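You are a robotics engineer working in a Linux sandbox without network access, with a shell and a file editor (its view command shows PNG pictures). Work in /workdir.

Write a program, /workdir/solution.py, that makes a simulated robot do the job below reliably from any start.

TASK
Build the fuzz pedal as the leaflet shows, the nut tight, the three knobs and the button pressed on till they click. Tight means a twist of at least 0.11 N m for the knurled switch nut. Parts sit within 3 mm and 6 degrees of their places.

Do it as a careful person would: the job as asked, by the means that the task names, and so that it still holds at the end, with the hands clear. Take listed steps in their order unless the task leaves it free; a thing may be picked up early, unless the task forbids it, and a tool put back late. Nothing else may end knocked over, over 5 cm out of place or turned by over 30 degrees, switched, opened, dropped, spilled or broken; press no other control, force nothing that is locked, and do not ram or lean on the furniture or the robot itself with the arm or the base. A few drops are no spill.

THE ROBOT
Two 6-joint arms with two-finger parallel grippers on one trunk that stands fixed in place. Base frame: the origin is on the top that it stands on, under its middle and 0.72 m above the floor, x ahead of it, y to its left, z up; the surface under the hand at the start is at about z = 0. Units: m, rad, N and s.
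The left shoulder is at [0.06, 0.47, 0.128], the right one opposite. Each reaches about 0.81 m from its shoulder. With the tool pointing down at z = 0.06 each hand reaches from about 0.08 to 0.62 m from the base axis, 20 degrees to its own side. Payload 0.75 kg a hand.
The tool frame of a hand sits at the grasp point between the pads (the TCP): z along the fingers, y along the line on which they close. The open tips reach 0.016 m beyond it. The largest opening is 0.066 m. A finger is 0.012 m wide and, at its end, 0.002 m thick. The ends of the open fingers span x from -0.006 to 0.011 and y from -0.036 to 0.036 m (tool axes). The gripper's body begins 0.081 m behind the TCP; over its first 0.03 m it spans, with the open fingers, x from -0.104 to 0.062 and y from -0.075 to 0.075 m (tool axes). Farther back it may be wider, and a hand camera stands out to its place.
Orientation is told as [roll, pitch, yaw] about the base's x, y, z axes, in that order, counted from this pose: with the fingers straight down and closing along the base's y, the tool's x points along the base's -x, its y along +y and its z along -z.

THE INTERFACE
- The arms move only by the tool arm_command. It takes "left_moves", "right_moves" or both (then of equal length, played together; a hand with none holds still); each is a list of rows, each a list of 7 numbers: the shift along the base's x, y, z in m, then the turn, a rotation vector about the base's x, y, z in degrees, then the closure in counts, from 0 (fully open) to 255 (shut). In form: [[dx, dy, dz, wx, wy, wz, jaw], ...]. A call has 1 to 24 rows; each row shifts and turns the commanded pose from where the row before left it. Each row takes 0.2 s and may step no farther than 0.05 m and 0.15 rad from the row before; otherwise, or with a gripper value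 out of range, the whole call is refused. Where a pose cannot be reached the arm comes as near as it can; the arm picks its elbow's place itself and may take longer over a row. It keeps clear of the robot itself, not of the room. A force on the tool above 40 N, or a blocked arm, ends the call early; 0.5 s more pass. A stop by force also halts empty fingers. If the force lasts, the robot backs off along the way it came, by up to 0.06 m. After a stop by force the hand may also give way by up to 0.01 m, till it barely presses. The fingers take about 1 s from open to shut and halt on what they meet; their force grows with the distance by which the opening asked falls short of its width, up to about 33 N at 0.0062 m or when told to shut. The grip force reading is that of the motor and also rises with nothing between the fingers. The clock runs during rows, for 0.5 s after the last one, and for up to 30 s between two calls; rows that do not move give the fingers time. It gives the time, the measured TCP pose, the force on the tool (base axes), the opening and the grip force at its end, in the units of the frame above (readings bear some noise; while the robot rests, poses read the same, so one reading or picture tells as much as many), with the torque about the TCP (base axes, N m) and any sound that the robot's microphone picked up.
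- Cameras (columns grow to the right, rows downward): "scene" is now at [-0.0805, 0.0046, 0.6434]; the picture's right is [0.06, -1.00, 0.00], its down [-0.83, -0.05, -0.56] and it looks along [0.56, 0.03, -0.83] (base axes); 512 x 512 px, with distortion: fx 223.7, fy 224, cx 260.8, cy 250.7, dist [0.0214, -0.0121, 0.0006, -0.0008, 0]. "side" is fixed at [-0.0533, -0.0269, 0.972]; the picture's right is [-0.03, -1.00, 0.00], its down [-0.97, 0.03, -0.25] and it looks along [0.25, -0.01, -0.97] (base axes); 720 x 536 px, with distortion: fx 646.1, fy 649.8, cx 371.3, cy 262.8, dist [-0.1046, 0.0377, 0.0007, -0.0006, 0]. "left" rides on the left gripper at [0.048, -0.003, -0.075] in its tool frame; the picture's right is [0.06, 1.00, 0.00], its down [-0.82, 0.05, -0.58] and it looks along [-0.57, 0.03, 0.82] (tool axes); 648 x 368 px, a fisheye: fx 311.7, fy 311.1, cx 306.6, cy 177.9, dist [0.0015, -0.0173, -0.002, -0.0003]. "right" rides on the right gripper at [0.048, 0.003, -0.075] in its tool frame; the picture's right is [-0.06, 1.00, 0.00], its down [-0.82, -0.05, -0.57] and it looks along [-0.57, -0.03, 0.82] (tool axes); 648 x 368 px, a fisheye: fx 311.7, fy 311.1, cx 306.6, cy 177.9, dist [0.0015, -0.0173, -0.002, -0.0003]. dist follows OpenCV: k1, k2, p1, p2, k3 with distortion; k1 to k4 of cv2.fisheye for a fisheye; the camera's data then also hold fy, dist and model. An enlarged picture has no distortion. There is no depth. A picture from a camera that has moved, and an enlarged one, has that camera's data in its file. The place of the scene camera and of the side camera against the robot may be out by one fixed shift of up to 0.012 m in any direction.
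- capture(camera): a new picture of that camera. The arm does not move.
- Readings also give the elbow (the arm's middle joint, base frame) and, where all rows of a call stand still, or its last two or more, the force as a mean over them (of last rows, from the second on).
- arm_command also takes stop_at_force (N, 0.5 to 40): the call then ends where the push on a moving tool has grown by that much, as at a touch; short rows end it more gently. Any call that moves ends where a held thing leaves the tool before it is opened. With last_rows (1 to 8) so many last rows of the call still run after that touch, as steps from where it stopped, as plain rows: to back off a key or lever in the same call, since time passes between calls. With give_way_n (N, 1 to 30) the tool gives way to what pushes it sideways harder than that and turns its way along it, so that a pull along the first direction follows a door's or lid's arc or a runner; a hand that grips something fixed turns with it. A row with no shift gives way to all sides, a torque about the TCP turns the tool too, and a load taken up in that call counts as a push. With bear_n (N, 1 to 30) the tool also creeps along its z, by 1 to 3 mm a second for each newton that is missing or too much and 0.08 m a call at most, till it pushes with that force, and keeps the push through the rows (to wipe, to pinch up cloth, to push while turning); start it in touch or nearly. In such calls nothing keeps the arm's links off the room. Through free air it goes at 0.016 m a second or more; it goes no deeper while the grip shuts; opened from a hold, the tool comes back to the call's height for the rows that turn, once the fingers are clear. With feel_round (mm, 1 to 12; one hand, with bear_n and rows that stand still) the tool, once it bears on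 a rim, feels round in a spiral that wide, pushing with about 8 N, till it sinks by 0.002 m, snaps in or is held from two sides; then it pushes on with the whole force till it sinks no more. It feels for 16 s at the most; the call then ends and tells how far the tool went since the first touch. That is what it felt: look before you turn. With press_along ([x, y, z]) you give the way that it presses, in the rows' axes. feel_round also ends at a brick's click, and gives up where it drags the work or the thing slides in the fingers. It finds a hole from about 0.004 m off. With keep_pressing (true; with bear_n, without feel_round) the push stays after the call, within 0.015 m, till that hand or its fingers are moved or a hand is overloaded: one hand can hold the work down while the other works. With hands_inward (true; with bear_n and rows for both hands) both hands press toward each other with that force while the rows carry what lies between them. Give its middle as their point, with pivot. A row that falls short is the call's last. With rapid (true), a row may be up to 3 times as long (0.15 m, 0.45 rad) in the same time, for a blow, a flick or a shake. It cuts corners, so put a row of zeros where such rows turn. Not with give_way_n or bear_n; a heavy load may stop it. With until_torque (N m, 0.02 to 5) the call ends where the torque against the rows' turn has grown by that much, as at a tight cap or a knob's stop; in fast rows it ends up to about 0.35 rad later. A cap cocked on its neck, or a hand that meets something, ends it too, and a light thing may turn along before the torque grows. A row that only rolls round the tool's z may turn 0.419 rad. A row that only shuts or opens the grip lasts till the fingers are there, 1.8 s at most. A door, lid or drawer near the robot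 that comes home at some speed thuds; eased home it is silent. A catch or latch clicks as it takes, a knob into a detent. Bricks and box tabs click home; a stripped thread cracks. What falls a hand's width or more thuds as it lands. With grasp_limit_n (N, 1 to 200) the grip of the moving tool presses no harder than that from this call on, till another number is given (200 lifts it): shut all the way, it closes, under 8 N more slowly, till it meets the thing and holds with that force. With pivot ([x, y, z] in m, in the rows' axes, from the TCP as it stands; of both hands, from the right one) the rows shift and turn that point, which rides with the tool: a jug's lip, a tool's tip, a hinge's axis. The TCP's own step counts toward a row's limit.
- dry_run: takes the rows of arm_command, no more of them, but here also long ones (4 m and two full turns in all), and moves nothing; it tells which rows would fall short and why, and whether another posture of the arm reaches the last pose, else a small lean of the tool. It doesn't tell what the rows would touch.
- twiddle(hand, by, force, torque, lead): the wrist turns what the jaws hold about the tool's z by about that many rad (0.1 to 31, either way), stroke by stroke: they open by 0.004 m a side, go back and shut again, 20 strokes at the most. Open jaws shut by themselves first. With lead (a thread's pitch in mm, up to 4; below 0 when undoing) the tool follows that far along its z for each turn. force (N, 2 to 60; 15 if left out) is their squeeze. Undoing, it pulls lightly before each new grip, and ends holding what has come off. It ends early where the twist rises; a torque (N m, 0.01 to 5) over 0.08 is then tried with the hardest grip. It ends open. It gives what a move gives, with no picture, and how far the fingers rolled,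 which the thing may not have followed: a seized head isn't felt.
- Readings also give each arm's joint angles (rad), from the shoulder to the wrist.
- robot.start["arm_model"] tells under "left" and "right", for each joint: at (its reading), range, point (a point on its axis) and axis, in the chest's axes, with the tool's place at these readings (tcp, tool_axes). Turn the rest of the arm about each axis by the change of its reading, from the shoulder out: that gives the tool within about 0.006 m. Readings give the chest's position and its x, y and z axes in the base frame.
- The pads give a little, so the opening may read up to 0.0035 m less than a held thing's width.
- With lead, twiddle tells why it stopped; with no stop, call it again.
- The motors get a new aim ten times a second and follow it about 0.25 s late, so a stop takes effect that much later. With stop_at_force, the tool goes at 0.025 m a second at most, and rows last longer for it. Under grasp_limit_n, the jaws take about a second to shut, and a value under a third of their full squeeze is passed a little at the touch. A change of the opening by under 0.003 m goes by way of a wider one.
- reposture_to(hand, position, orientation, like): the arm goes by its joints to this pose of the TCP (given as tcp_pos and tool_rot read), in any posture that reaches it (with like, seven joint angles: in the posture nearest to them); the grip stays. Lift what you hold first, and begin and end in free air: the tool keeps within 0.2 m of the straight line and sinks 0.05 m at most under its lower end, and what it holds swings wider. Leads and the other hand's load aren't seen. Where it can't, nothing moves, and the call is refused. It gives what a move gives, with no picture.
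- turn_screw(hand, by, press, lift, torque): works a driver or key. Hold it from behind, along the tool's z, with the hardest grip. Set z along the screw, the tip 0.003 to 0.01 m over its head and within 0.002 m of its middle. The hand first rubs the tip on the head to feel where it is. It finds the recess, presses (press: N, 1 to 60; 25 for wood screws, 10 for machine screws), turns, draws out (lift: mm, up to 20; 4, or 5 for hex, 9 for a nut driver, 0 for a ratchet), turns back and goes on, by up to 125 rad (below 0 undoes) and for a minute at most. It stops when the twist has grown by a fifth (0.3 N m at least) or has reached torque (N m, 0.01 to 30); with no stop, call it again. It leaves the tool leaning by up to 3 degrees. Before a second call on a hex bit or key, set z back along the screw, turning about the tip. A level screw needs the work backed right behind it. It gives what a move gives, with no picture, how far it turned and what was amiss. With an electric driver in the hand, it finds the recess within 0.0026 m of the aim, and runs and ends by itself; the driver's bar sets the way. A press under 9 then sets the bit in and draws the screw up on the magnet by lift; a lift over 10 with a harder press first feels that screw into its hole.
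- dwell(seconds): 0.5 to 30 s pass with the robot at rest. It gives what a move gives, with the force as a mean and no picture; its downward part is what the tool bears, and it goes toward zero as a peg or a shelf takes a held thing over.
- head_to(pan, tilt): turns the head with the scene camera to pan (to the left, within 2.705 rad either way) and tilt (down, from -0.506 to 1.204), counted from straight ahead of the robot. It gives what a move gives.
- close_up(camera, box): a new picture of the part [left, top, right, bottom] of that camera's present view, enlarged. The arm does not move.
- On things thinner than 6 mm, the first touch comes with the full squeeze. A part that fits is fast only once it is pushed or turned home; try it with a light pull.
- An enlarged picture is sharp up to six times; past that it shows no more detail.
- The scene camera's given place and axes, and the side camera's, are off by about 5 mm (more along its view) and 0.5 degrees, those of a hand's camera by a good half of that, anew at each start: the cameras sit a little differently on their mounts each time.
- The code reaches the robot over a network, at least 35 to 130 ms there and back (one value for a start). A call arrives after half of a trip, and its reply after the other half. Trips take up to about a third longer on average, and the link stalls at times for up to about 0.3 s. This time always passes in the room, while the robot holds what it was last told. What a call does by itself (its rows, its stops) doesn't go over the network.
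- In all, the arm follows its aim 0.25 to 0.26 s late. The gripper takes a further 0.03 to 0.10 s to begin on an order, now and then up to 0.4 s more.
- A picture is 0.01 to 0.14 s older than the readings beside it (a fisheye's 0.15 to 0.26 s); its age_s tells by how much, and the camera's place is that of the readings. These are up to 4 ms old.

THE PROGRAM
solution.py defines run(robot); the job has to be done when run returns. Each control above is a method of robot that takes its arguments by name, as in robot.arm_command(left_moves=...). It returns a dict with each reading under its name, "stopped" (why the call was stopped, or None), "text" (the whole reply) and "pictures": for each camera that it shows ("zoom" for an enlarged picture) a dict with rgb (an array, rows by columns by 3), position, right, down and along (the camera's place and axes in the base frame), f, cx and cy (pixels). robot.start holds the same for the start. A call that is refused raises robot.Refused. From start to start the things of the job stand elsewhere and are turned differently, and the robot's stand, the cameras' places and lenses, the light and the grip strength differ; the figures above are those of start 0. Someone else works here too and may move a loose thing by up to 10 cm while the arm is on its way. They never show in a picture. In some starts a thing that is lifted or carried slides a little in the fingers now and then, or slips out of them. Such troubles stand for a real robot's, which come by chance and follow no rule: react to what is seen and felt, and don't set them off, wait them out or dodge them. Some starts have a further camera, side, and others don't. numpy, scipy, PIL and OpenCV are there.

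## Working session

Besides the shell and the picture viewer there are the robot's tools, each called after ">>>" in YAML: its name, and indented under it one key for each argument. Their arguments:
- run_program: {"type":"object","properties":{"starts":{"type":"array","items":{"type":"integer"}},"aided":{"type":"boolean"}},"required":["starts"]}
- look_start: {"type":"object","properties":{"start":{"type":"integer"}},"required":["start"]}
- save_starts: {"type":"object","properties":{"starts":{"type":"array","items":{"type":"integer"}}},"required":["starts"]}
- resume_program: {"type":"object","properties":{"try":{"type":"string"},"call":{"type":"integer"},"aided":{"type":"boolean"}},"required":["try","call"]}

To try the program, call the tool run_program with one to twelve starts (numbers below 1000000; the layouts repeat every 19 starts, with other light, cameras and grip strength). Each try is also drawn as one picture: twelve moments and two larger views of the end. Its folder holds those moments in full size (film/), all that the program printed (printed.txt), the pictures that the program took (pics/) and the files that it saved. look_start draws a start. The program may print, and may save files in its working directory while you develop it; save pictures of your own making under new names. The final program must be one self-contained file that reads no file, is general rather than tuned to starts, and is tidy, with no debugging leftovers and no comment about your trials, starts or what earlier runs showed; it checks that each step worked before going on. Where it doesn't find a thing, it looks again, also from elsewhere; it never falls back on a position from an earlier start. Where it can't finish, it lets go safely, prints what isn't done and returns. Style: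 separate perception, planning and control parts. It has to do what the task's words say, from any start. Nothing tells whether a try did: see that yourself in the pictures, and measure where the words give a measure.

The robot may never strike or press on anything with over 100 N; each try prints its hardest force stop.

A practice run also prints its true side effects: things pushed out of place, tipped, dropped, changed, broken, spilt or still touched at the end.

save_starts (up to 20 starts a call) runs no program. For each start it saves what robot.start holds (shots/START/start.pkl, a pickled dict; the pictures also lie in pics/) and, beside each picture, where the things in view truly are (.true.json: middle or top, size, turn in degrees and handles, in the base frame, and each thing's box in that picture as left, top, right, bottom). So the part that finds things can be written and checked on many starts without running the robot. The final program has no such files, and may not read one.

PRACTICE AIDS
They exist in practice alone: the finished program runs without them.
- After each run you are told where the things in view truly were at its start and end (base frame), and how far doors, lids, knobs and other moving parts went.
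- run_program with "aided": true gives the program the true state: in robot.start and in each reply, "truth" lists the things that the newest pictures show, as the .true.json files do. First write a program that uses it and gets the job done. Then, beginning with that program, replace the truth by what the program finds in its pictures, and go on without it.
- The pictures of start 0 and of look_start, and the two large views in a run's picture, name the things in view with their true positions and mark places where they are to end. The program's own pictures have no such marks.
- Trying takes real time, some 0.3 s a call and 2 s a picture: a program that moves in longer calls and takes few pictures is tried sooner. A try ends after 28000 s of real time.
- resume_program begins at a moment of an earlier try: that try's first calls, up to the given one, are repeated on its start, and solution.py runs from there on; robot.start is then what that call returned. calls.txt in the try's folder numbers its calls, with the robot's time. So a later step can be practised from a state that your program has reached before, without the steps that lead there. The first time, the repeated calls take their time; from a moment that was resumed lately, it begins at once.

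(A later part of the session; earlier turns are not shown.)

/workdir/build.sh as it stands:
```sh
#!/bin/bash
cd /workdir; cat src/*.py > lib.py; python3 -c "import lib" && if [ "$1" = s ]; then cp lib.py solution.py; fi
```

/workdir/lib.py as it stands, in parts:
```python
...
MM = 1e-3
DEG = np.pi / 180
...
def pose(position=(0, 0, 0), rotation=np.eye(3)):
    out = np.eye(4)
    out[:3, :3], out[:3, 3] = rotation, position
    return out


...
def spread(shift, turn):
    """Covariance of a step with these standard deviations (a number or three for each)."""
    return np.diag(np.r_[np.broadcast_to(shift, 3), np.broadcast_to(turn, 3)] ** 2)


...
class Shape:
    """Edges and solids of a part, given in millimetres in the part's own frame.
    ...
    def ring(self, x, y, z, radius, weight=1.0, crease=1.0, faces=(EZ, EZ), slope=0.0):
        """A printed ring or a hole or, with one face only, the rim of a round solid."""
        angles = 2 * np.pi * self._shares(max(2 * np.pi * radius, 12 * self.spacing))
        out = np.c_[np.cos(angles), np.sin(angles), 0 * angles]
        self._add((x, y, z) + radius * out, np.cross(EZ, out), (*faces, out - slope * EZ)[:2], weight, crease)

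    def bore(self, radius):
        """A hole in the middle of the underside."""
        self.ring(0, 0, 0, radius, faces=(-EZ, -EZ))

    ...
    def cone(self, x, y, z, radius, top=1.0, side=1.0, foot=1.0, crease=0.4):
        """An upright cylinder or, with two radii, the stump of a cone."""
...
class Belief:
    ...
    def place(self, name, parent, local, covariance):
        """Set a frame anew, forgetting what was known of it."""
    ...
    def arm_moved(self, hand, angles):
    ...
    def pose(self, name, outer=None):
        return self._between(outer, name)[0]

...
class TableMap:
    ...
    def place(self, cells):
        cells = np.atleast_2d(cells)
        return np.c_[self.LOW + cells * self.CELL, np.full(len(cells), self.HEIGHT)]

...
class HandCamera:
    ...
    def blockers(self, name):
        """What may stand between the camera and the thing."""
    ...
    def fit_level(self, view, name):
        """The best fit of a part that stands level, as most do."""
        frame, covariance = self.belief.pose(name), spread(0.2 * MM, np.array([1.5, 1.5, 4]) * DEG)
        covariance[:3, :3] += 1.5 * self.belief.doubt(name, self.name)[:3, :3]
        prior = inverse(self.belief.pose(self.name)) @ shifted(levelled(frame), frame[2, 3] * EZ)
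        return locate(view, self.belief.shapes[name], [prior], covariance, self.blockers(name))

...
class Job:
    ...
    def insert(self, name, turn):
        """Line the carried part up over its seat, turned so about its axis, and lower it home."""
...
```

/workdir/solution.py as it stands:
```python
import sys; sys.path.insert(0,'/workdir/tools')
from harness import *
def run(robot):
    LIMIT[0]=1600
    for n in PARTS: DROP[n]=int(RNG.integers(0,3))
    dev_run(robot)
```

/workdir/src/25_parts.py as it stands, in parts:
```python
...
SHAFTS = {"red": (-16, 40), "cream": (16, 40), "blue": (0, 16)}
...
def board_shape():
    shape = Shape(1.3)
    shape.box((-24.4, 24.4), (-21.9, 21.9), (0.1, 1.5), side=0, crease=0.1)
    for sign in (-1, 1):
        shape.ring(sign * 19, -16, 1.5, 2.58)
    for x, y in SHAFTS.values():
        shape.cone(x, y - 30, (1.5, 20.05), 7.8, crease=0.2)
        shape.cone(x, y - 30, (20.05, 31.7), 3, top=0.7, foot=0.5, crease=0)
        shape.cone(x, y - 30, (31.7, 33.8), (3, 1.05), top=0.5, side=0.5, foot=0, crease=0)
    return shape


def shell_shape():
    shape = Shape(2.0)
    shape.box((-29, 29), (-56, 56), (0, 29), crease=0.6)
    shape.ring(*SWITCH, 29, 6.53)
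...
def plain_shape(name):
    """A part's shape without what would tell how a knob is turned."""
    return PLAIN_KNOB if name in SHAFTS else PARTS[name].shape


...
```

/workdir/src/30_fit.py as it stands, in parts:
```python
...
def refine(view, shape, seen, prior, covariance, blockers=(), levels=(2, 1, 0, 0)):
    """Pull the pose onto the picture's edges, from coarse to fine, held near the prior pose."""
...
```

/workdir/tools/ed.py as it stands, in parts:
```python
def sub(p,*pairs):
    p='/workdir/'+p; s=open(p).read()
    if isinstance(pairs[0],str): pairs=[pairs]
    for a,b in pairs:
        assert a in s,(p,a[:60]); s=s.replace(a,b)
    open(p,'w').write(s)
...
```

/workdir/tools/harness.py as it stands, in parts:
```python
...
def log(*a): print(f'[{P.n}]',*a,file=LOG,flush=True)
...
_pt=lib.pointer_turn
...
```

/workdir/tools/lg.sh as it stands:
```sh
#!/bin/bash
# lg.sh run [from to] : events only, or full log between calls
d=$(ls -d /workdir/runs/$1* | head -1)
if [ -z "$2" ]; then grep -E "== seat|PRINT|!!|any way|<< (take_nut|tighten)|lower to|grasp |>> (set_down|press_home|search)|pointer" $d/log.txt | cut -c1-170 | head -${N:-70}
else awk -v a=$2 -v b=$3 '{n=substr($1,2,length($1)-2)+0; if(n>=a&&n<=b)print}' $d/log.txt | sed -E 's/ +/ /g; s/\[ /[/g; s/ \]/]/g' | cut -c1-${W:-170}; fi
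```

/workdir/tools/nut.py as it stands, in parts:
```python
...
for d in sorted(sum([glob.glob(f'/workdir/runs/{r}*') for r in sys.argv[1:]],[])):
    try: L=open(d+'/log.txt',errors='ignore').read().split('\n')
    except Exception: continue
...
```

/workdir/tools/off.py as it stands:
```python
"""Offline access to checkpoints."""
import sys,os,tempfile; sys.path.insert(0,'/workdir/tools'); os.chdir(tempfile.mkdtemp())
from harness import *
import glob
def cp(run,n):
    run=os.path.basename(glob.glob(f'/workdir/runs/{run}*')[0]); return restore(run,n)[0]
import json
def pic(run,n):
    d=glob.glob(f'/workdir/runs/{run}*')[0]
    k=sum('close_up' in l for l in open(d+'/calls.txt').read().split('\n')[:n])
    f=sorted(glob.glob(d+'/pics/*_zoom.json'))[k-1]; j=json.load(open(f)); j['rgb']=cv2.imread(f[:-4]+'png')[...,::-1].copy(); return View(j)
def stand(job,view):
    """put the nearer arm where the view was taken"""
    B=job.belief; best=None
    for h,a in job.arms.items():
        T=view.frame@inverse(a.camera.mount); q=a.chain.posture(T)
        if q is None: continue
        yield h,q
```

View /workdir/v/a.jpg

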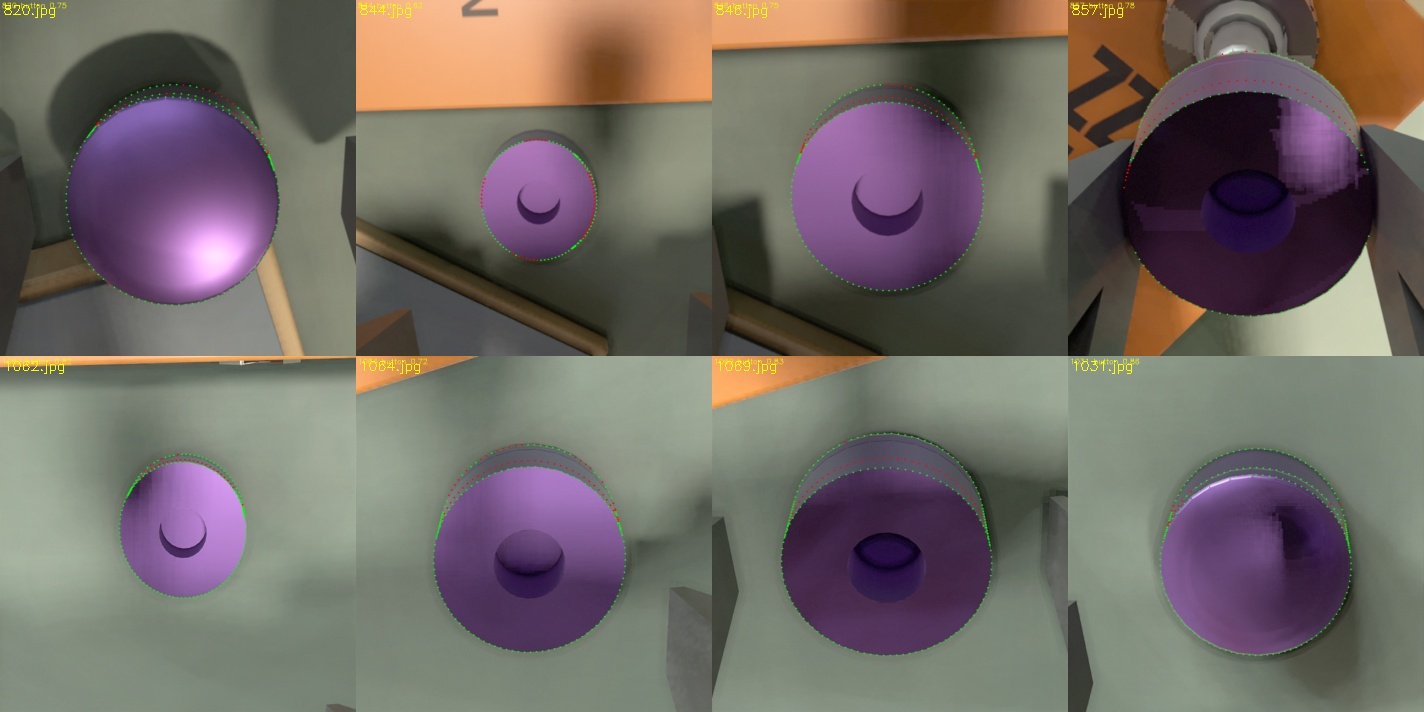

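```bash
cd /workdir && cat tools/ed.py; python3 - <<'E'
import sys; sys.path.insert(0,'/workdir/tools')
from ed import *
# --- shapes
sub('src/25_parts.py','''    for x, y in SHAFTS.values():
        shape.cone(x, y - 30, (1.5, 20.05), 7.8, crease=0.2)
        shape.cone(x, y - 30, (20.05, 31.7), 3, top=0.7, foot=0.5, crease=0)
''','''    for x, y in SHAFTS.values():
        shape.cone(x, y - 30, (1.5, 20.05), 7.8, crease=0.2)
    return shafts_shape(shape)


def shafts_shape(shape):
    """Adds the shafts for the knobs, in the board's frame."""
    for x, y in SHAFTS.values():
        shape.cone(x, y - 30, (20.05, 31.7), 3, top=0.7, foot=0.5, crease=0)
''')
E
cat > /tmp/bore.py <<'E'
import sys; sys.path.insert(0,'/workdir/tools')
from off import *
import re
def bore_score(cam,view,name):
    sh=Shape(0.5); r,z=(4.3,10.8) if name=='button' else (3.3,15.2)
    sh.ring(0,0,z,r); seen=cam.belief.pose(name,cam.name)
    f=refine(view,sh,seen,seen,spread(np.array([.8,.8,.1])*MM,.1*DEG),cam.blockers(name)); return f.score
for d in sorted(glob.glob('/workdir/runs/04[012]*')):
    run=os.path.basename(d); L=open(d+'/log.txt',errors='ignore').read().split('\n'); step=None; rec=None
    for l in L:
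        m=re.match(r'\[(\d+)\] == step',l)
        if m: step=int(m[1])
        m=re.match(r'\[(\d+)\] +level (button|red|cream|blue)',l)
        if m:
            n,name=int(m[1]),m[2]
            try:
                job=cp(run,step); v=pic(run,n); B=job.belief
                hand=[x for x in open(d+'/calls.txt').read().split('\n')[:n] if 'close_up' in x][-1]; hand='left' if 'left' in hand else 'right'
                q=dict(stand(job,v))[hand]; B.arm_moved(hand,q); cam=job.arms[hand].camera
                B.shapes[name]=plain_shape(name)
                f=cam.fit_level(v,name)
                if f.score<0.6: print(run,n,name,'poor',round(f.score,2)); continue
                B.place(name,cam.name,f.seen,spread(1*MM,1*DEG))
                print(run,n,name,f'fit {f.score:.2f} bore {bore_score(cam,v,name):.2f}', 'ptr %.2f'%_pt(v,f.seen)[1] if 0 else '',flush=True)
            except Exception as e: print(run,n,name,'err',repr(e)[:80])
E
./build.sh; python3 /tmp/bore.py 2>&1 | sort -k7 -n | awk '{printf "%s | ", $0; if(NR%3==0)print ""}'
```

```text
def sub(p,*pairs):
    p='/workdir/'+p; s=open(p).read()
    if isinstance(pairs[0],str): pairs=[pairs]
    for a,b in pairs:
        assert a in s,(p,a[:60]); s=s.replace(a,b)
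    open(p,'w').write(s)
def between(p,a,b,new):
    p='/workdir/'+p; s=open(p).read(); i=s.index(a); j=s.index(b,i) if b else len(s); open(p,'w').write(s[:i]+new+s[j:])
040_start31 554 red err KeyError('right') | 040_start31 678 button poor 0.15 | 040_start38 637 cream err KeyError('right') | 
040_start39 495 red err KeyError('right') | 040_start39 531 cream poor 0.3 | 040_start39 557 cream poor 0.05 | 
040_start41 664 button fit 0.83 bore 0.00  | 041_start45 556 red err KeyError('right') | 041_start45 661 button fit 0.90 bore 0.00  | 
041_start46 544 cream err KeyError('right') | 041_start47 507 red fit 0.88 bore 0.00  | 041_start47 523 red fit 0.86 bore 0.00  | 
041_start47 539 red fit 0.87 bore 0.00  | 041_start47 675 button fit 0.79 bore 0.00  | 041_start48 536 red poor 0.0 | 
041_start48 657 button err KeyError('right') | 042_start49 1008 button poor 0.12 | 042_start49 640 red poor 0.0 | 
042_start49 666 red err KeyError('right') | 042_start49 700 cream poor 0.0 | 042_start49 738 blue err KeyError('right') | 
042_start49 762 blue err KeyError('right') | 042_start49 795 button poor 0.0 | 042_start49 799 button poor 0.0 | 
042_start49 844 button poor 0.0 | 042_start49 924 button poor 0.17 | 042_start52 1046 blue poor 0.46 | 
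042_start52 1070 blue err KeyError('right') | 042_start52 1104 button poor 0.0 | 042_start52 1131 button poor 0.0 | 
042_start52 834 red poor 0.0 | 042_start52 863 red poor 0.49 | 042_start52 895 red poor 0.4 | 
042_start52 937 cream poor 0.0 | 042_start52 965 cream poor 0.0 | 042_start52 996 cream poor 0.54 | 
042_start54 1089 red poor 0.09 | 042_start54 1119 red poor 0.12 | 042_start54 772 red err KeyError('right') | 
042_start54 797 red err KeyError('right') | 042_start54 963 red err KeyError('right') | 042_start55 1029 button poor 0.0 | 
042_start55 1062 button poor 0.0 | 042_start55 1129 button err KeyError('right') | 042_start55 1158 button poor 0.0 | 
042_start55 815 red poor 0.0 | 042_start55 841 red err KeyError('right') | 042_start55 880 cream poor 0.0 | 
042_start55 908 cream poor 0.0 | 042_start55 940 blue poor 0.0 | 042_start55 966 blue poor 0.0 | 
042_start55 995 blue poor 0.41 | 040_start25 623 button fit 0.84 bore 0.01  | 040_start31 658 button fit 0.85 bore 0.01  | 
040_start39 631 button fit 0.83 bore 0.02  | 040_start25 557 cream fit 0.74 bore 0.03  | 040_start38 703 button fit 0.94 bore 0.03  | 
041_start42 621 button fit 0.84 bore 0.03  | 041_start46 609 button fit 0.82 bore 0.04  | 041_start43 584 button fit 0.96 bore 0.06  | 
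040_start39 596 blue fit 0.77 bore 0.07  | 040_start40 646 button fit 0.84 bore 0.07  | 040_start41 577 cream fit 0.81 bore 0.08  | 
041_start42 556 cream fit 0.78 bore 0.08  | 040_start40 574 cream fit 0.77 bore 0.09  | 041_start47 575 red fit 0.88 bore 0.11  | 
041_start45 594 cream fit 0.79 bore 0.12  | 040_start41 542 red fit 0.81 bore 0.13  | 041_start43 516 cream fit 0.88 bore 0.13  | 
040_start41 629 blue fit 0.76 bore 0.15  | 041_start43 483 red fit 0.88 bore 0.15  | 041_start43 553 blue fit 0.79 bore 0.15  | 
040_start40 610 blue fit 0.70 bore 0.16  | 041_start42 523 red fit 0.86 bore 0.16  | 041_start46 578 blue fit 0.79 bore 0.16  | 
041_start48 533 red fit 0.84 bore 0.16  | 041_start48 625 blue fit 0.74 bore 0.16  | 040_start31 624 blue fit 0.78 bore 0.17  | 
040_start40 535 red fit 0.79 bore 0.17  | 041_start48 551 red fit 0.87 bore 0.17  | 040_start25 524 red fit 0.81 bore 0.18  | 
040_start38 597 red fit 0.83 bore 0.19  | 040_start25 591 blue fit 0.78 bore 0.20  | 041_start45 631 blue fit 0.82 bore 0.20  | 
041_start46 507 red fit 0.95 bore 0.20  | 040_start31 590 cream fit 0.72 bore 0.21  | 041_start42 591 blue fit 0.84 bore 0.21  | 
040_start38 672 blue fit 0.78 bore 0.24  | 041_start48 588 cream fit 0.85 bore 0.25  | 041_start47 612 cream fit 0.77 bore 0.27  | 
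041_start47 646 blue fit 0.81 bore 0.30  | 042_start49 1452 button fit 0.82 bore 0.38  | 
```

```bash
cd /workdir && d=runs/042_start49; ls $d/pics | head -8; ls $d/pics | tail -4; ls $d/pics/*_zoom.json | wc -l; grep -c close_up $d/calls.txt; sed -n '840,846p' $d/calls.txt | cut -c1-150; head -3 $d/calls.txt | cut -c1-150
```

```text
000_left.json
000_left.png
000_right.json
000_right.png
000_scene.json
000_scene.png
000_side.json
000_side.png
993_zoom.json
993_zoom.png
994_zoom.json
994_zoom.png
551
551
840 1279.7 s close_up
841 1279.9 s close_up
842 1280.0 s close_up
843 1289.3 s arm_command
844 1289.4 s close_up
845 1294.6 s arm_command
846 1294.8 s close_up
1 1.2 s head_to
2 1.3 s capture
3 1.4 s close_up
```

```bash
cd /workdir && sed -i "s#f=sorted(glob.glob(d+'/pics/\*_zoom.json'))\[k-1\]#f=sorted(glob.glob(d+'/pics/*_zoom.json'),key=lambda p:int(os.path.basename(p).split('_')[0]))[k-1]#" tools/off.py && python3 - <<'E'
s=open('/tmp/bore.py').read()
s=s.replace("        m=re.match(r'\\[(\\d+)\\] +level","        m=re.match(r'\\[\\d+\\] t=\\d+ +([lr]) ',l)\n        if m: hand='left' if m[1]=='l' else 'right'\n        m=re.match(r'\\[(\\d+)\\] +level")
s='\n'.join(l for l in s.split('\n') if "hand=[x for" not in l)
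s=s.replace("04[012]*","042*")
open('/tmp/bore.py','w').write(s)
E
python3 /tmp/bore.py 2>&1 | sort -k7 -n | awk '{printf "%s | ", $0; if(NR%3==0)print ""}'; echo; grep -a "DROP" runs/042*/printed.txt | grep -E "red|cream|blue|button"
```

```text
042_start49 1008 button poor 0.06 | 042_start49 1452 button poor 0.02 | 042_start49 795 button fit 0.68 bore 0.00  | 
042_start49 799 button poor 0.35 | 042_start49 924 button poor 0.09 | 042_start52 863 red poor 0.24 | 
042_start52 895 red poor 0.12 | 042_start52 965 cream poor 0.22 | 042_start52 996 cream poor 0.1 | 
042_start54 1089 red poor 0.17 | 042_start55 1129 button poor 0.01 | 042_start55 1158 button poor 0.0 | 
042_start55 966 blue poor 0.2 | 042_start55 995 blue poor 0.39 | 042_start52 1104 button fit 0.84 bore 0.03  | 
042_start52 1131 button fit 0.83 bore 0.04  | 042_start55 1029 button fit 0.86 bore 0.04  | 042_start54 1119 red fit 0.87 bore 0.10  | 
042_start52 937 cream fit 0.78 bore 0.12  | 042_start54 963 red fit 0.82 bore 0.12  | 042_start49 640 red fit 0.84 bore 0.13  | 
042_start54 772 red fit 0.84 bore 0.13  | 042_start49 700 cream fit 0.85 bore 0.14  | 042_start55 940 blue fit 0.79 bore 0.14  | 
042_start55 815 red fit 0.87 bore 0.16  | 042_start55 841 red fit 0.89 bore 0.16  | 042_start52 1046 blue fit 0.77 bore 0.18  | 
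042_start49 666 red fit 0.81 bore 0.19  | 042_start49 738 blue fit 0.75 bore 0.20  | 042_start49 762 blue fit 0.75 bore 0.20  | 
042_start55 908 cream fit 0.84 bore 0.20  | 042_start55 880 cream fit 0.80 bore 0.21  | 042_start52 1070 blue fit 0.75 bore 0.22  | 
042_start54 797 red fit 0.85 bore 0.22  | 042_start52 834 red fit 0.87 bore 0.25  | 042_start49 844 button fit 0.85 bore 0.48  | 
042_start55 1062 button fit 0.94 bore 0.54  | 
runs/042_start49/printed.txt:[652] DROP red [0.254, -0.094, 0.016] 0
runs/042_start49/printed.txt:[748] DROP blue [0.111, 0.044, 0.008] 0
runs/042_start49/printed.txt:[829] DROP button [0.273, -0.065, 0.006] 180
runs/042_start52/printed.txt:[849] DROP red [0.184, 0.002, 0.042] 90
runs/042_start52/printed.txt:[951] DROP cream [0.103, -0.275, 0.008] 88
runs/042_start52/printed.txt:[1056] DROP blue [0.086, -0.052, 0.008] 0
runs/042_start52/printed.txt:[1117] DROP button [0.14, -0.191, 0.014] 0
runs/042_start54/printed.txt:[783] DROP red [0.129, -0.088, 0.008] 0
runs/042_start55/printed.txt:[828] DROP red [0.372, -0.236, 0.008] 0
runs/042_start55/printed.txt:[893] DROP cream [0.137, -0.159, 0.016] 0
runs/042_start55/printed.txt:[951] DROP blue [0.286, -0.078, 0.008] 90
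runs/042_start55/printed.txt:[1048] DROP button [0.236, -0.012, 0.006] 180
```

```bash
cd /workdir && for d in runs/04[012]*; do echo -n "$(basename $d) "; grep -a "   mic" $d/log.txt | head -2 | sed -E 's/.*mic ([0-9.]+) median [0-9.]+ /\1 /; s/ +/ /g; s/[0-9.]+s$//' | tr '\n' ' '; grep -a -m1 "survey" $d/log.txt | cut -c1-60; done; W=150 tools/lg.sh 042_start51 20 60 | head -40
```

```text
040_start25 0.28 [ 496. -130.] true [0.48, -0.12, 0.287]  0.29 [ 494. -129.] true [0.48, -0.12, 0.287]  [21]    survey base [3 2 0] battery [-1  2 -1] board [ 6  5 
040_start31 0.31 [ 406. -126.] true [0.38, -0.12, 0.287]  0.32 [ 406. -125.] true [0.38, -0.12, 0.287]  [21]    survey base [7 1 0] battery [12 -1 -1] board [ 9 -1 
040_start38 0.33 [ 392. -164.] true [0.38, -0.17, 0.287]  0.33 [ 395. -166.] true [0.38, -0.17, 0.287]  [18]    survey base [8 5 0] battery [10  7 -6] board [ 9  7 
040_start39 0.17 None true [0.48, -0.12, 0.287]  0.31 [ 494. -119.] true [0.48, -0.12, 0.287]  [20]    survey base [0 1 0] battery [ 1  4 -5] board [ 3  3 
040_start40 0.18 None true [0.38, -0.17, 0.287]  0.29 [ 397. -180.] true [0.38, -0.17, 0.287]  [20]    survey base [ 8 -5  0] battery [ 9 -1 -1] board [12 
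040_start41 0.33 [ 493. -233.] true [0.48, -0.22, 0.287]  0.32 [ 496. -233.] true [0.48, -0.22, 0.287]  [19]    survey base [ 3 -6  0] battery [ 4 -6 -1] board [ 5 
041_start42 0.32 [ 489. -177.] true [0.48, -0.17, 0.287]  0.31 [ 487. -176.] true [0.48, -0.17, 0.287]  [21]    survey base [-6 -5  0] battery [-5 -2 -6] board [-5 
041_start43 0.18 None true [0.43, -0.12, 0.287]  0.31 [ 436. -108.] true [0.43, -0.12, 0.287]  [20]    survey base [ 0 12  0] battery [-3 15 -3] board [-2 
041_start45 0.17 None true [0.48, -0.12, 0.287]  0.33 [ 513. -128.] true [0.48, -0.12, 0.287]  [20]    survey base [14  0  0] battery [10  2 -1] board [20 
041_start46 0.30 [ 492. -119.] true [0.48, -0.12, 0.287]  0.33 [ 493. -119.] true [0.48, -0.12, 0.287]  [21]    survey base [7 4 0] battery [ 8  5 -1] board [6 4 0]
041_start47 0.27 [ 497. -124.] true [0.48, -0.12, 0.287]  0.32 [ 496. -124.] true [0.48, -0.12, 0.287]  [21]    survey base [3 4 0] battery [ 8  7 -5] board [5 2 0]
041_start48 0.21 None true [0.48, -0.12, 0.287]  0.29 [ 499. -130.] true [0.48, -0.12, 0.287]  [20]    survey base [12 -1  0] battery [ 9  1 -1] board [21 
042_start49 0.32 [ 440. -177.] true [0.43, -0.17, 0.287]  0.29 [ 444. -179.] true [0.43, -0.17, 0.287]  [18]    survey base [ 3 -3  0] battery [ 3 -2 -1] board [-1 
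042_start51 0.34 [ 443. -120.] true [0.43, -0.12, 0.287]  0.30 [ 461. -125.] true [0.43, -0.12, 0.287]  [21]    survey base [-2  1  0] battery [-9  5 -1] board [-2 
042_start52 0.21 [ 480. -202.] true [0.38, -0.17, 0.287]  0.31 [ 388. -171.] true [0.38, -0.17, 0.287]  [20]    survey base [1 2 0] battery [ 2  4 -1] board [1 2 0]
042_start53 0.33 [ 501. -224.] true [0.48, -0.22, 0.287]  0.31 [ 501. -223.] true [0.48, -0.22, 0.287]  [18]    survey base [7 2 0] battery [ 6  3 -1] board [ 12  -
042_start54 0.24 [ 499. -120.] true [0.48, -0.12, 0.287]  0.32 [ 493. -119.] true [0.48, -0.12, 0.287]  [21]    survey base [7 0 0] battery [ 6 -1 -1] board [ 7  1 
042_start55 0.18 None true [0.38, -0.22, 0.287]  0.29 [ 404. -229.] true [0.38, -0.22, 0.287]  [20]    survey base [ 8 -1  0] battery [13 -3 -1] board [16 
[21] mic 0.30 median 0.11 [461. -125.] true [0.43, -0.12, 0.287] 1.9s
[21] survey base [-2 1 0] battery [-9 5 -1] board [-2 11 -4] shell [-6 17 -4] washer [-6 2 0] nut [-5 7 0] red [-4 -4 0] cream [-5 6 0] blue [-9 9 0] 
[21] == step base t=19
[21] >> get_bearings
[22] t=32 l 11 [57.7 -234.5 -80.9] p [330.1 207.8 116.8] F [-7.5, 6.7, -0.7] Tz 0.0 w 66.1 0.2 
[23] fit left 0.97 142 chi 2 f511 innov [0.3 -2.5 -2.1 0.4 0. 0.3] sd [3.5 3.5 3.5 0.4 0.4 0.4] 0.2s
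[23] >> recognise board
[24] fit board 0.24 81 chi 1389 f486 innov [-18.2 1.7 -17.1 -12.6 3.5 -178.7] sd [18.5 19.5 10.2 8.4 8.4 4.8] 1.0s
[24] fit board 0.71 236 chi 2 f486 innov [-25.9 7.9 6.7 1.8 4.2 -1.8] sd [18.5 19.5 10.2 8.4 8.4 4.8] 0.4s
[25] any way board 0.71 tilt 4 6.3s
[25] << recognise True
[26] t=42 l 11 [-61.1 229.1 87.5] p [272.5 433.1 206.4] F [7.6, -1.5, 2.0] Tz -0.03 w 66.1 0.0 
[27] !! moved boom microphone [0.43, -0.12, 0.287] 90.0 -> [0.43, -0.12, 0.287] 80.0
[27] t=45 r 14 [88.6 307.7 -79.] p [349.2 -149.6 120.2] F [-3.3, -2.3, 2.5] Tz -0.3 w 65.8 0.0 stopped in row 13 (right hand): the force on the tool p
[27] push 2.6
[27] !! trouble Trouble('the right hand was stopped in row 13 (right hand): the force on the tool passed its limit at 51 N (the readings are from afte
[27] PRINT the right hand was stopped in row 13 (right hand): the force on the tool passed its limit at 51 N (the readings are from after the stop)
[27] >> recover
[28] t=46 r 2 [2.9 2.7 9.1] p [348.4 -150.1 120.9] F [-8.9, -7.9, -7.6] Tz -0.15 w 65.8 0.0 stops so far: 1, the hardest at 51 N
[29] t=47 r 1 [0. 0. 0.] p [348.2 -150.1 120.9] F [-8.7, -7.5, -8.3] Tz -0.15 w 65.8 0.0 stops so far: 1, the hardest at 51 N
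[30] t=50 r 13 [-79.1 -294.9 77.6] p [274.4 -440.5 207.1] F [1.8, 0.2, -7.0] Tz 0.0 w 65.8 0.1 stops so far: 1, the hardest at 51 N
[30] >> take_stock
[31] t=51 head_to r 0 {'pan': 0.0, 'tilt': 1.1} p [274.5 -440.5 207.4] F [0.7, 0.4, -5.9] Tz 0.01 w 65.8 0.1 stops so far: 1, the hardest at 51 N
[41] mic 0.30 median 0.11 [461. -125.] true [0.43, -0.12, 0.287] 1.9s
[41] survey base [-2 1 0] battery [-9 5 -1] board [-2 11 -4] shell [-6 17 -4] washer [-6 2 0] nut [-5 7 0] red [-4 -4 0] cream [-5 6 0] blue [-9 9 0] 
[41] == step base t=51
[41] >> get_bearings
[42] t=66 r 3 [-5.4 1.5 -12.] p [270.1 -439.5 201.9] F [2.5, -0.2, 6.3] Tz 0.03 w 65.8 0.0 stops so far: 1, the hardest at 51 N
[43] t=69 l 11 [62.8 -227.1 -90.1] p [332.3 210.2 114.6] F [-7.2, 6.6, 0.9] Tz 0.04 w 66.1 0.1 stops so far: 1, the hardest at 51 N
[44] fit left 0.97 142 chi 0 f511 innov [-0. 0. 0. 0.1 0. 0.1] sd [0. 0.1 0.1 0.2 0.2 0.1] 0.1s
[44] >> recognise board
[45] fit board 0.26 89 chi 1387 f482 innov [-25.1 8. 7.7 1.9 -1.6 178.8] sd [18.4 19.4 10.2 8.4 8.4 4.8] 0.3s
[45] fit board 0.72 240 chi 2 f482 innov [-25.5 7.9 6.9 1.6 4.2 -1.7] sd [18.4 19.4 10.2 8.4 8.4 4.8] 0.2s
[46] any way board 0.71 tilt 4 4.1s
[46] << recognise True
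[47] t=77 l 11 [-62.7 226.7 89.6] p [274.3 432.6 205.1] F [7.7, -1.7, 2.7] Tz 0.0 w 66.1 0.1 stops so far: 1, the hardest at 51 N
[48] t=80 r 14 [91.3 302.2 -84.7] p [351.5 -154.2 115.1] F [-0.7, 0.6, 1.5] Tz -0.24 w 65.8 0.2 stopped in row 14 (right hand): the force on the tool 
[48] !! trouble Trouble('the right hand was stopped in row 14 (right hand): the force on the tool passed its limit at 45 N (the readings are from afte
[48] PRINT the right hand was stopped in row 14 (right hand): the force on the tool passed its limit at 45 N (the readings are from after the stop)
[48] >> recover
```

```bash
cd /workdir && W=165 tools/lg.sh 042_start55 216 300 | grep -vE "fit (left|right)|pointer" | grep -E "PRINT|grasp|>>|survey|any way|DROP|lower|step|w [0-9]\.|!!" | head -60; W=165 tools/lg.sh 042_start55 286 300
```

```text
[216] !! DROP board from z 101 [0.207, 0.071, 0.022] tilt 92
[216] !! trouble Trouble('the left hand was dropped')
[216] PRINT the left hand was dropped
[216] >> recover
[217] t=417 l 2 [-0.2 1.5 -5.4] p [174.6 24.9 94.1] F [1.8, -6.1, -0.5] Tz -0.02 w 0.0 19.7 
[217] PRINT the circuit board has left the fingers
[218] t=418 l 1 [0. 0. 0.] p [174.1 26.5 94.4] F [-2.1, 6.0, -3.1] Tz 0.0 w 8.1 0.1 
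[219] t=420 l 8 [-0.6 2.1 57.7] p [173.7 26.1 143.2] F [-0.1, -3.0, -6.9] Tz 0.0 w 8.1 0.0 
[220] t=424 l 17 [98.4 421.7 44.1] p [269.2 443.8 202.3] F [-5.0, -1.0, -5.0] Tz 0.02 w 8.1 0.1 
[228] survey base [-3 -3 0] battery [-4 -3 -2] board MISSING shell [-3 1 -3] washer [-3 -6 0] nut [-2 -4 0] red [0 -7 0] cream [-4 -9 0] blue [1 -13 -8] button [-1 -
[228] == step board t=424
[228] >> search board
[229] t=440 l 9 [-22.2 10.7 -30.8] p [249.9 455. 171.7] F [7.3, -0.7, 3.5] Tz 0.06 w 8.1 0.1 
[230] survey base [-3 -3 0] battery [-4 -3 -2] board MISSING shell [-3 1 -3] washer [-3 -6 0] nut [-2 -4 0] red [0 -7 0] cream [-4 -9 0] blue [1 -13 -8] button [-1 -
[231] t=444 l 10 [54.1 -203.9 -6.4] p [304.6 254.2 163.5] F [-6.8, 6.5, -4.3] Tz 0.0 w 8.1 0.1 
[232] survey base [-3 -3 0] battery [-4 -3 -2] board MISSING shell [-3 1 -3] washer [-3 -6 0] nut [-2 -4 0] red [0 -7 0] cream [-4 -9 0] blue [1 -13 -8] button [-1 -
[233] t=449 l 10 [-102.3 -171.5 5.3] p [200.5 83.8 169.7] F [-4.2, 11.6, -3.3] Tz -0.02 w 8.1 0.1 
[234] survey base [-3 -3 0] battery [-4 -3 -2] board MISSING shell [-3 1 -3] washer [-3 -6 0] nut [-2 -4 0] red [0 -7 0] cream [-4 -9 0] blue [1 -13 -8] button [-1 -
[235] t=456 l 17 [5.1 72.6 4.8] p [208.6 152.7 171.1] F [5.3, -11.5, 1.9] Tz 0.03 w 8.1 0.0 
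[236] survey base [-3 -3 0] battery [-4 -3 -2] board MISSING shell [-3 1 -3] washer [-3 -6 0] nut [-2 -4 0] red [0 -7 0] cream [-4 -9 0] blue [1 -13 -8] button [-1 -
[237] t=461 l 9 [14.3 100.5 -4.1] p [222.7 255.5 168.6] F [5.6, -8.0, 2.1] Tz 0.0 w 8.1 0.0 
[238] survey base [-3 -3 0] battery [-4 -3 -2] board MISSING shell [-3 1 -3] washer [-3 -6 0] nut [-2 -4 0] red [0 -7 0] cream [-4 -9 0] blue [1 -13 -8] button [-1 -
[239] t=467 l 14 [24. 96.1 14.4] p [247.8 348.1 185.7] F [7.7, -4.6, 2.4] Tz -0.01 w 8.1 0.3 
[240] t=471 l 16 [24.9 94.5 11.3] p [268.4 443.2 196.8] F [-5.1, 0.6, -3.0] Tz -0.02 w 8.1 0.0 
[242] survey base [-3 -3 0] battery [-4 -3 -2] board MISSING shell [-3 1 -3] washer [-3 -6 0] nut [-2 -4 0] red [0 -7 0] cream [-4 -9 0] blue [1 -13 -8] button [-1 -
[242] !! trouble Trouble('the right hand has no free way')
[242] PRINT the right hand has no free way
[242] >> recover
[253] survey base [-3 -3 0] battery [-4 -3 -2] board MISSING shell [-3 1 -3] washer [-3 -6 0] nut [-2 -4 0] red [0 -7 0] cream [-4 -9 0] blue [1 -13 -8] button [-1 -
[253] == step board t=480
[253] >> search board
[255] survey base [-3 -3 0] battery [-4 -3 -2] board MISSING shell [-3 1 -3] washer [-3 -6 0] nut [-2 -4 0] red [0 -7 0] cream [-4 -9 0] blue [1 -13 -8] button [-1 -
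[255] !! trouble Trouble('the right hand has no free way')
[255] PRINT the right hand has no free way
[255] >> recover
[258] >> take_stock
[269] survey base [9 -1 0] battery [8 0 -2] board [3 12 -7] shell [7 7 -3] washer [9 -5 0] nut [10 0 0] red [14 -5 0] cream [8 -8 0] blue [13 -12 -8] button [14 -3 -
[269] == step board t=509
[269] >> get_bearings
[271] t=548 l 18 [-88.4 -423.3 -78.3] p [183.3 24.4 114.8] F [-3.6, 10.5, 1.4] Tz -0.08 w 8.1 0.0 
[271] >> recognise base
[273] t=555 l 17 [86.9 420.2 80.8] p [268.2 442.3 199.8] F [-6.3, -0.3, -5.9] Tz 0.01 w 8.1 0.0 
[284] survey base [-1 -4 0] battery [-1 -3 -2] board [-5 8 -7] shell [-1 3 -3] washer [1 -7 0] nut [2 -3 0] red [6 -7 0] cream [0 -10 0] blue [6 -14 -8] button [5 -5
[284] == step base t=565
[284] >> prepare_base
[284] >> pick base
[284] grasp base ('right', 'cost 5.6 open 32 z in part', array([0., 0., -1.]), 'cam side', array([0., -1.])) 0.6s
[286] grasp base ('right', 'cost 5.6 open 32 z in part', array([0., 0., -1.]), 'cam side', array([0., -1.])) 0.5s
[295] t=596 r 7 [0.7 1.9 47.9] p [163.5 -39.8 73.] F [0.4, 0.7, -2.0] Tz -0.03 w 7.1 24.9 
[295] == step base t=596
[295] >> deliver base
[295] !! trouble Trouble('the base is slipping')
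[295] PRINT the base is slipping
[295] >> recover
[296] t=597 r 2 [-0.4 -1.5 -5.9] p [163.5 -39.7 73.1] F [-1.2, -0.1, 0.5] Tz -0.05 w 7.1 25.3 
[296] PRINT the base has left the fingers
[286] fit base 0.74 227 chi 2 f883 innov [-1.2 1.5 0.2 0.5 -0.1 -0.1] sd [1.8 2.1 1.5 0.4 0.4 0.4] 0.1s
[286] grasp base ('right', 'cost 5.6 open 32 z in part', array([0., 0., -1.]), 'cam side', array([0., -1.])) 0.5s
[287] t=585 r 3 [3.1 0.3 -11.9] p [162.8 -38.5 95.7] F [0.6, 1.0, 5.0] Tz 0.04 w 32.1 0.0 
[288] fit base 0.74 224 chi 0 f891 innov [0.3 0.4 0.2 0.2 -0.2 -0.] sd [0.7 1.5 0.9 0.3 0.2 0.2] 0.1s
[289] t=586 r 5 [-0.5 -0.1 -10.] p [163.5 -38.3 86.1] F [0.1, -0.7, 3.5] Tz 0.02 w 32.1 0.0 
[290] t=589 r 9 [0.4 0.7 -48.7] p [164.9 -37. 37.5] F [0.8, 0.6, 4.9] Tz -0.01 w 32.1 0.0 
[291] fit base 0.64 138 chi 0 f692 innov [0.4 0.1 -0.2 0.2 0.1 -0.1] sd [0.9 1.5 1.3 1.5 1.5 1.5] 1.7s
[292] t=592 r 3 [1.4 -1. 1.3] p [165.7 -38.3 35.8] F [0.0, 0.4, 2.3] Tz 0.03 w 32.1 0.0 
[293] t=593 r 3 [-2.2 -0.8 1.1] p [165.3 -39. 34.6] F [1.8, 4.6, 1.4] Tz 0.08 w 32.1 0.1 
[294] t=594 r 1 [0. 0. 0.] p [164.5 -39. 34.8] F [1.3, 3.3, 1.7] Tz 0.02 w 17.7 25.1 
[295] t=596 r 7 [0.7 1.9 47.9] p [163.5 -39.8 73.] F [0.4, 0.7, -2.0] Tz -0.03 w 7.1 24.9 
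[295] == step base t=596
[295] >> deliver base
[295] !! trouble Trouble('the base is slipping')
[295] PRINT the base is slipping
[295] >> recover
[296] t=597 r 2 [-0.4 -1.5 -5.9] p [163.5 -39.7 73.1] F [-1.2, -0.1, 0.5] Tz -0.05 w 7.1 25.3 
[296] PRINT the base has left the fingers
[297] t=598 r 1 [0. 0. 0.] p [163.7 -39.7 73.3] F [-0.2, 0.6, -3.9] Tz -0.03 w 14.9 0.0 
[298] t=600 r 8 [-0.8 -1.5 55.9] p [163. -40.7 122.8] F [-0.1, 2.1, -6.9] Tz -0.05 w 14.9 0.1 
[299] t=604 r 17 [113.5 -392.2 69.6] p [273.2 -429.6 205.9] F [-5.0, -0.3, -6.2] Tz 0.01 w 14.9 0.0 
```

```bash
cd /workdir && W=165 tools/lg.sh 042_start54 84 104
```

```text
[84] t=179 l 3 [4. 4.3 -2.9] p [161.5 19.3 88.8] F [3.7, -18.5, -0.3] Tz 0.02 w 32.0 0.0 
[85] fit base 0.75 299 chi 0 f656 innov [-0.4 -0.2 0.2 -0.1 -0. 0.] sd [1.4 1.4 0.9 0.3 0.3 0.3] 0.1s
[86] t=181 l 5 [-2.1 0.9 -21.7] p [159.7 19.6 79.4] F [0.1, -2.5, 4.2] Tz 0.05 w 32.0 0.0 
[87] t=183 l 8 [0.8 -0.4 -48.1] p [160.6 19. 31.2] F [0.4, -3.0, 5.3] Tz -0.05 w 32.0 0.1 
[88] fit base 0.72 226 chi 4 f508 innov [-1.6 -2.1 0. -0.1 -0. 0.3] sd [1.7 1.6 1.4 1.5 1.5 1.5] 0.5s
[89] t=185 l 3 [2. 0.3 4.1] p [160.3 19.1 30.8] F [0.7, -5.4, 1.1] Tz -0.03 w 32.0 0.2 
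[90] t=186 l 3 [0.6 0.6 -0.6] p [161.9 20.6 30.2] F [1.2, -7.0, 2.8] Tz -0.06 w 32.0 0.0 
[91] t=187 l 1 [0. 0. 0.] p [161.3 20.9 28.6] F [3.0, -12.5, 2.8] Tz -0.06 w 17.5 33.1 
[92] t=189 l 7 [-0.7 -3.1 49.6] p [160. 21.9 64.] F [0.3, -0.9, -10.9] Tz 0.03 w 17.5 33.2 
[92] == step base t=189
[92] >> deliver base
[93] fit base 0.66 190 chi 0 f517 innov [-0.1 -0.1 0.4 -0.1 0. 0.1] sd [1.3 1.4 1.3 3.4 3.4 3.4] 0.5s
[93] >> set_down base
[94] t=193 l 6 [38.9 19.9 -5.6] p [202.4 39. 65.9] F [5.8, -14.1, -1.2] Tz -0.01 w 7.1 32.9 
[95] fit base 0.23 72 chi 70 f537 innov [4.2 -1.1 -1.3 -3.7 -0.9 -0.2] sd [0.5 0.5 0.6 1.5 1.5 1.5] 0.5s
[96] fit base 0.39 133 chi 69 f493 innov [1.8 -1.5 -24.2 16.6 5.7 -0.9] sd [3. 3. 3. 8. 8. 8.] 0.5s
[96] >> find_among base
[97] << find_among False
[98] t=202 l 7 [-3.3 -0.3 -37.4] p [203.9 38.2 60.2] F [0.5, 5.9, 33.8] Tz -0.13 w 7.4 33.2 
[98] push 26.7
[98] lower from [-3.8 -2.2 30.2 0.6 0.9 0.1]
[99] t=204 l 3 [0.6 -3.7 21.7] p [203.5 37.7 60.4] F [-2.2, 15.3, 1.5] Tz -0.07 w 7.3 33.4 
[100] t=205 l 3 [-3. 3.5 -6.5] p [203.6 37.7 60.3] F [4.6, -4.1, 13.5] Tz -0.11 w 7.3 32.6 
[100] push 8.8
[100] lower to HELD -15.0 [-3.6 -2. 29.9 0.1 0.2 0.2]
[100] !! trouble Trouble('something lies where the base was to go')
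[100] PRINT something lies where the base was to go
[100] >> recover
[101] t=206 l 2 [6.3 -1.9 11.9] p [203.3 37.6 60.3] F [2.0, -3.3, 0.4] Tz -0.04 w 7.3 32.9 
[101] PRINT the base has left the fingers
[102] t=207 l 1 [0. 0. 0.] p [201.8 36.8 60.4] F [1.4, -0.9, 0.3] Tz -0.01 w 15.2 0.0 
[103] t=209 l 8 [-2.2 -0.9 59.] p [198.6 36.3 110.4] F [-0.3, -0.2, -7.7] Tz 0.04 w 15.2 0.0 
[104] t=213 l 16 [62.3 401.7 81.2] p [260.2 432. 203.9] F [-0.2, -1.8, -6.8] Tz 0.06 w 15.2 0.0 
[104] >> take_stock
```

```bash
cd /workdir && for d in runs/03[4-9]* runs/04*; do n=$(grep -ac ">> deliver base" $d/log.txt 2>/dev/null); echo -n "$(basename $d):$n:"; grep -aE "slipping|has left|left the tool|leaves the tool" $d/log.txt 2>/dev/null | grep -a PRINT | grep -v "^$" | sed -E 's/PRINT the //; s/ has left the fingers/-left/; s/ is slipping/-slip/' | tr '\n' ' ' | cut -c1-150; echo; done 2>/dev/null | grep -v "^042"
```

```text
034_start7:0:
035_start11:1:
035_start13:2:
035_start16:1:
035_start17:1:
035_start18:1:[99] left hand was stopped in row 7 (left hand): the held thing left the tool [100] circuit board-left 

036_start13:0:
037_start25:2:
037_start31:1:
037_start32:1:
037_start33:1:[95] right hand was stopped in row 7 (right hand): the held thing left the tool [96] circuit board-left 

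037_start34:1:
037_start36:1:
038_start31::
039_start10:0:
039_start12:0:
039_start13:0:
039_start14:0:
039_start17:0:
039_start27:0:
039_start31:0:
039_start8:0:
040_start25:1:
040_start31:2:
040_start38:1:
040_start39:1:
040_start40:1:
040_start41:1:
041_start42:1:
041_start43:1:
041_start45:0:
041_start46:1:
041_start47:1:
041_start48:1:
```

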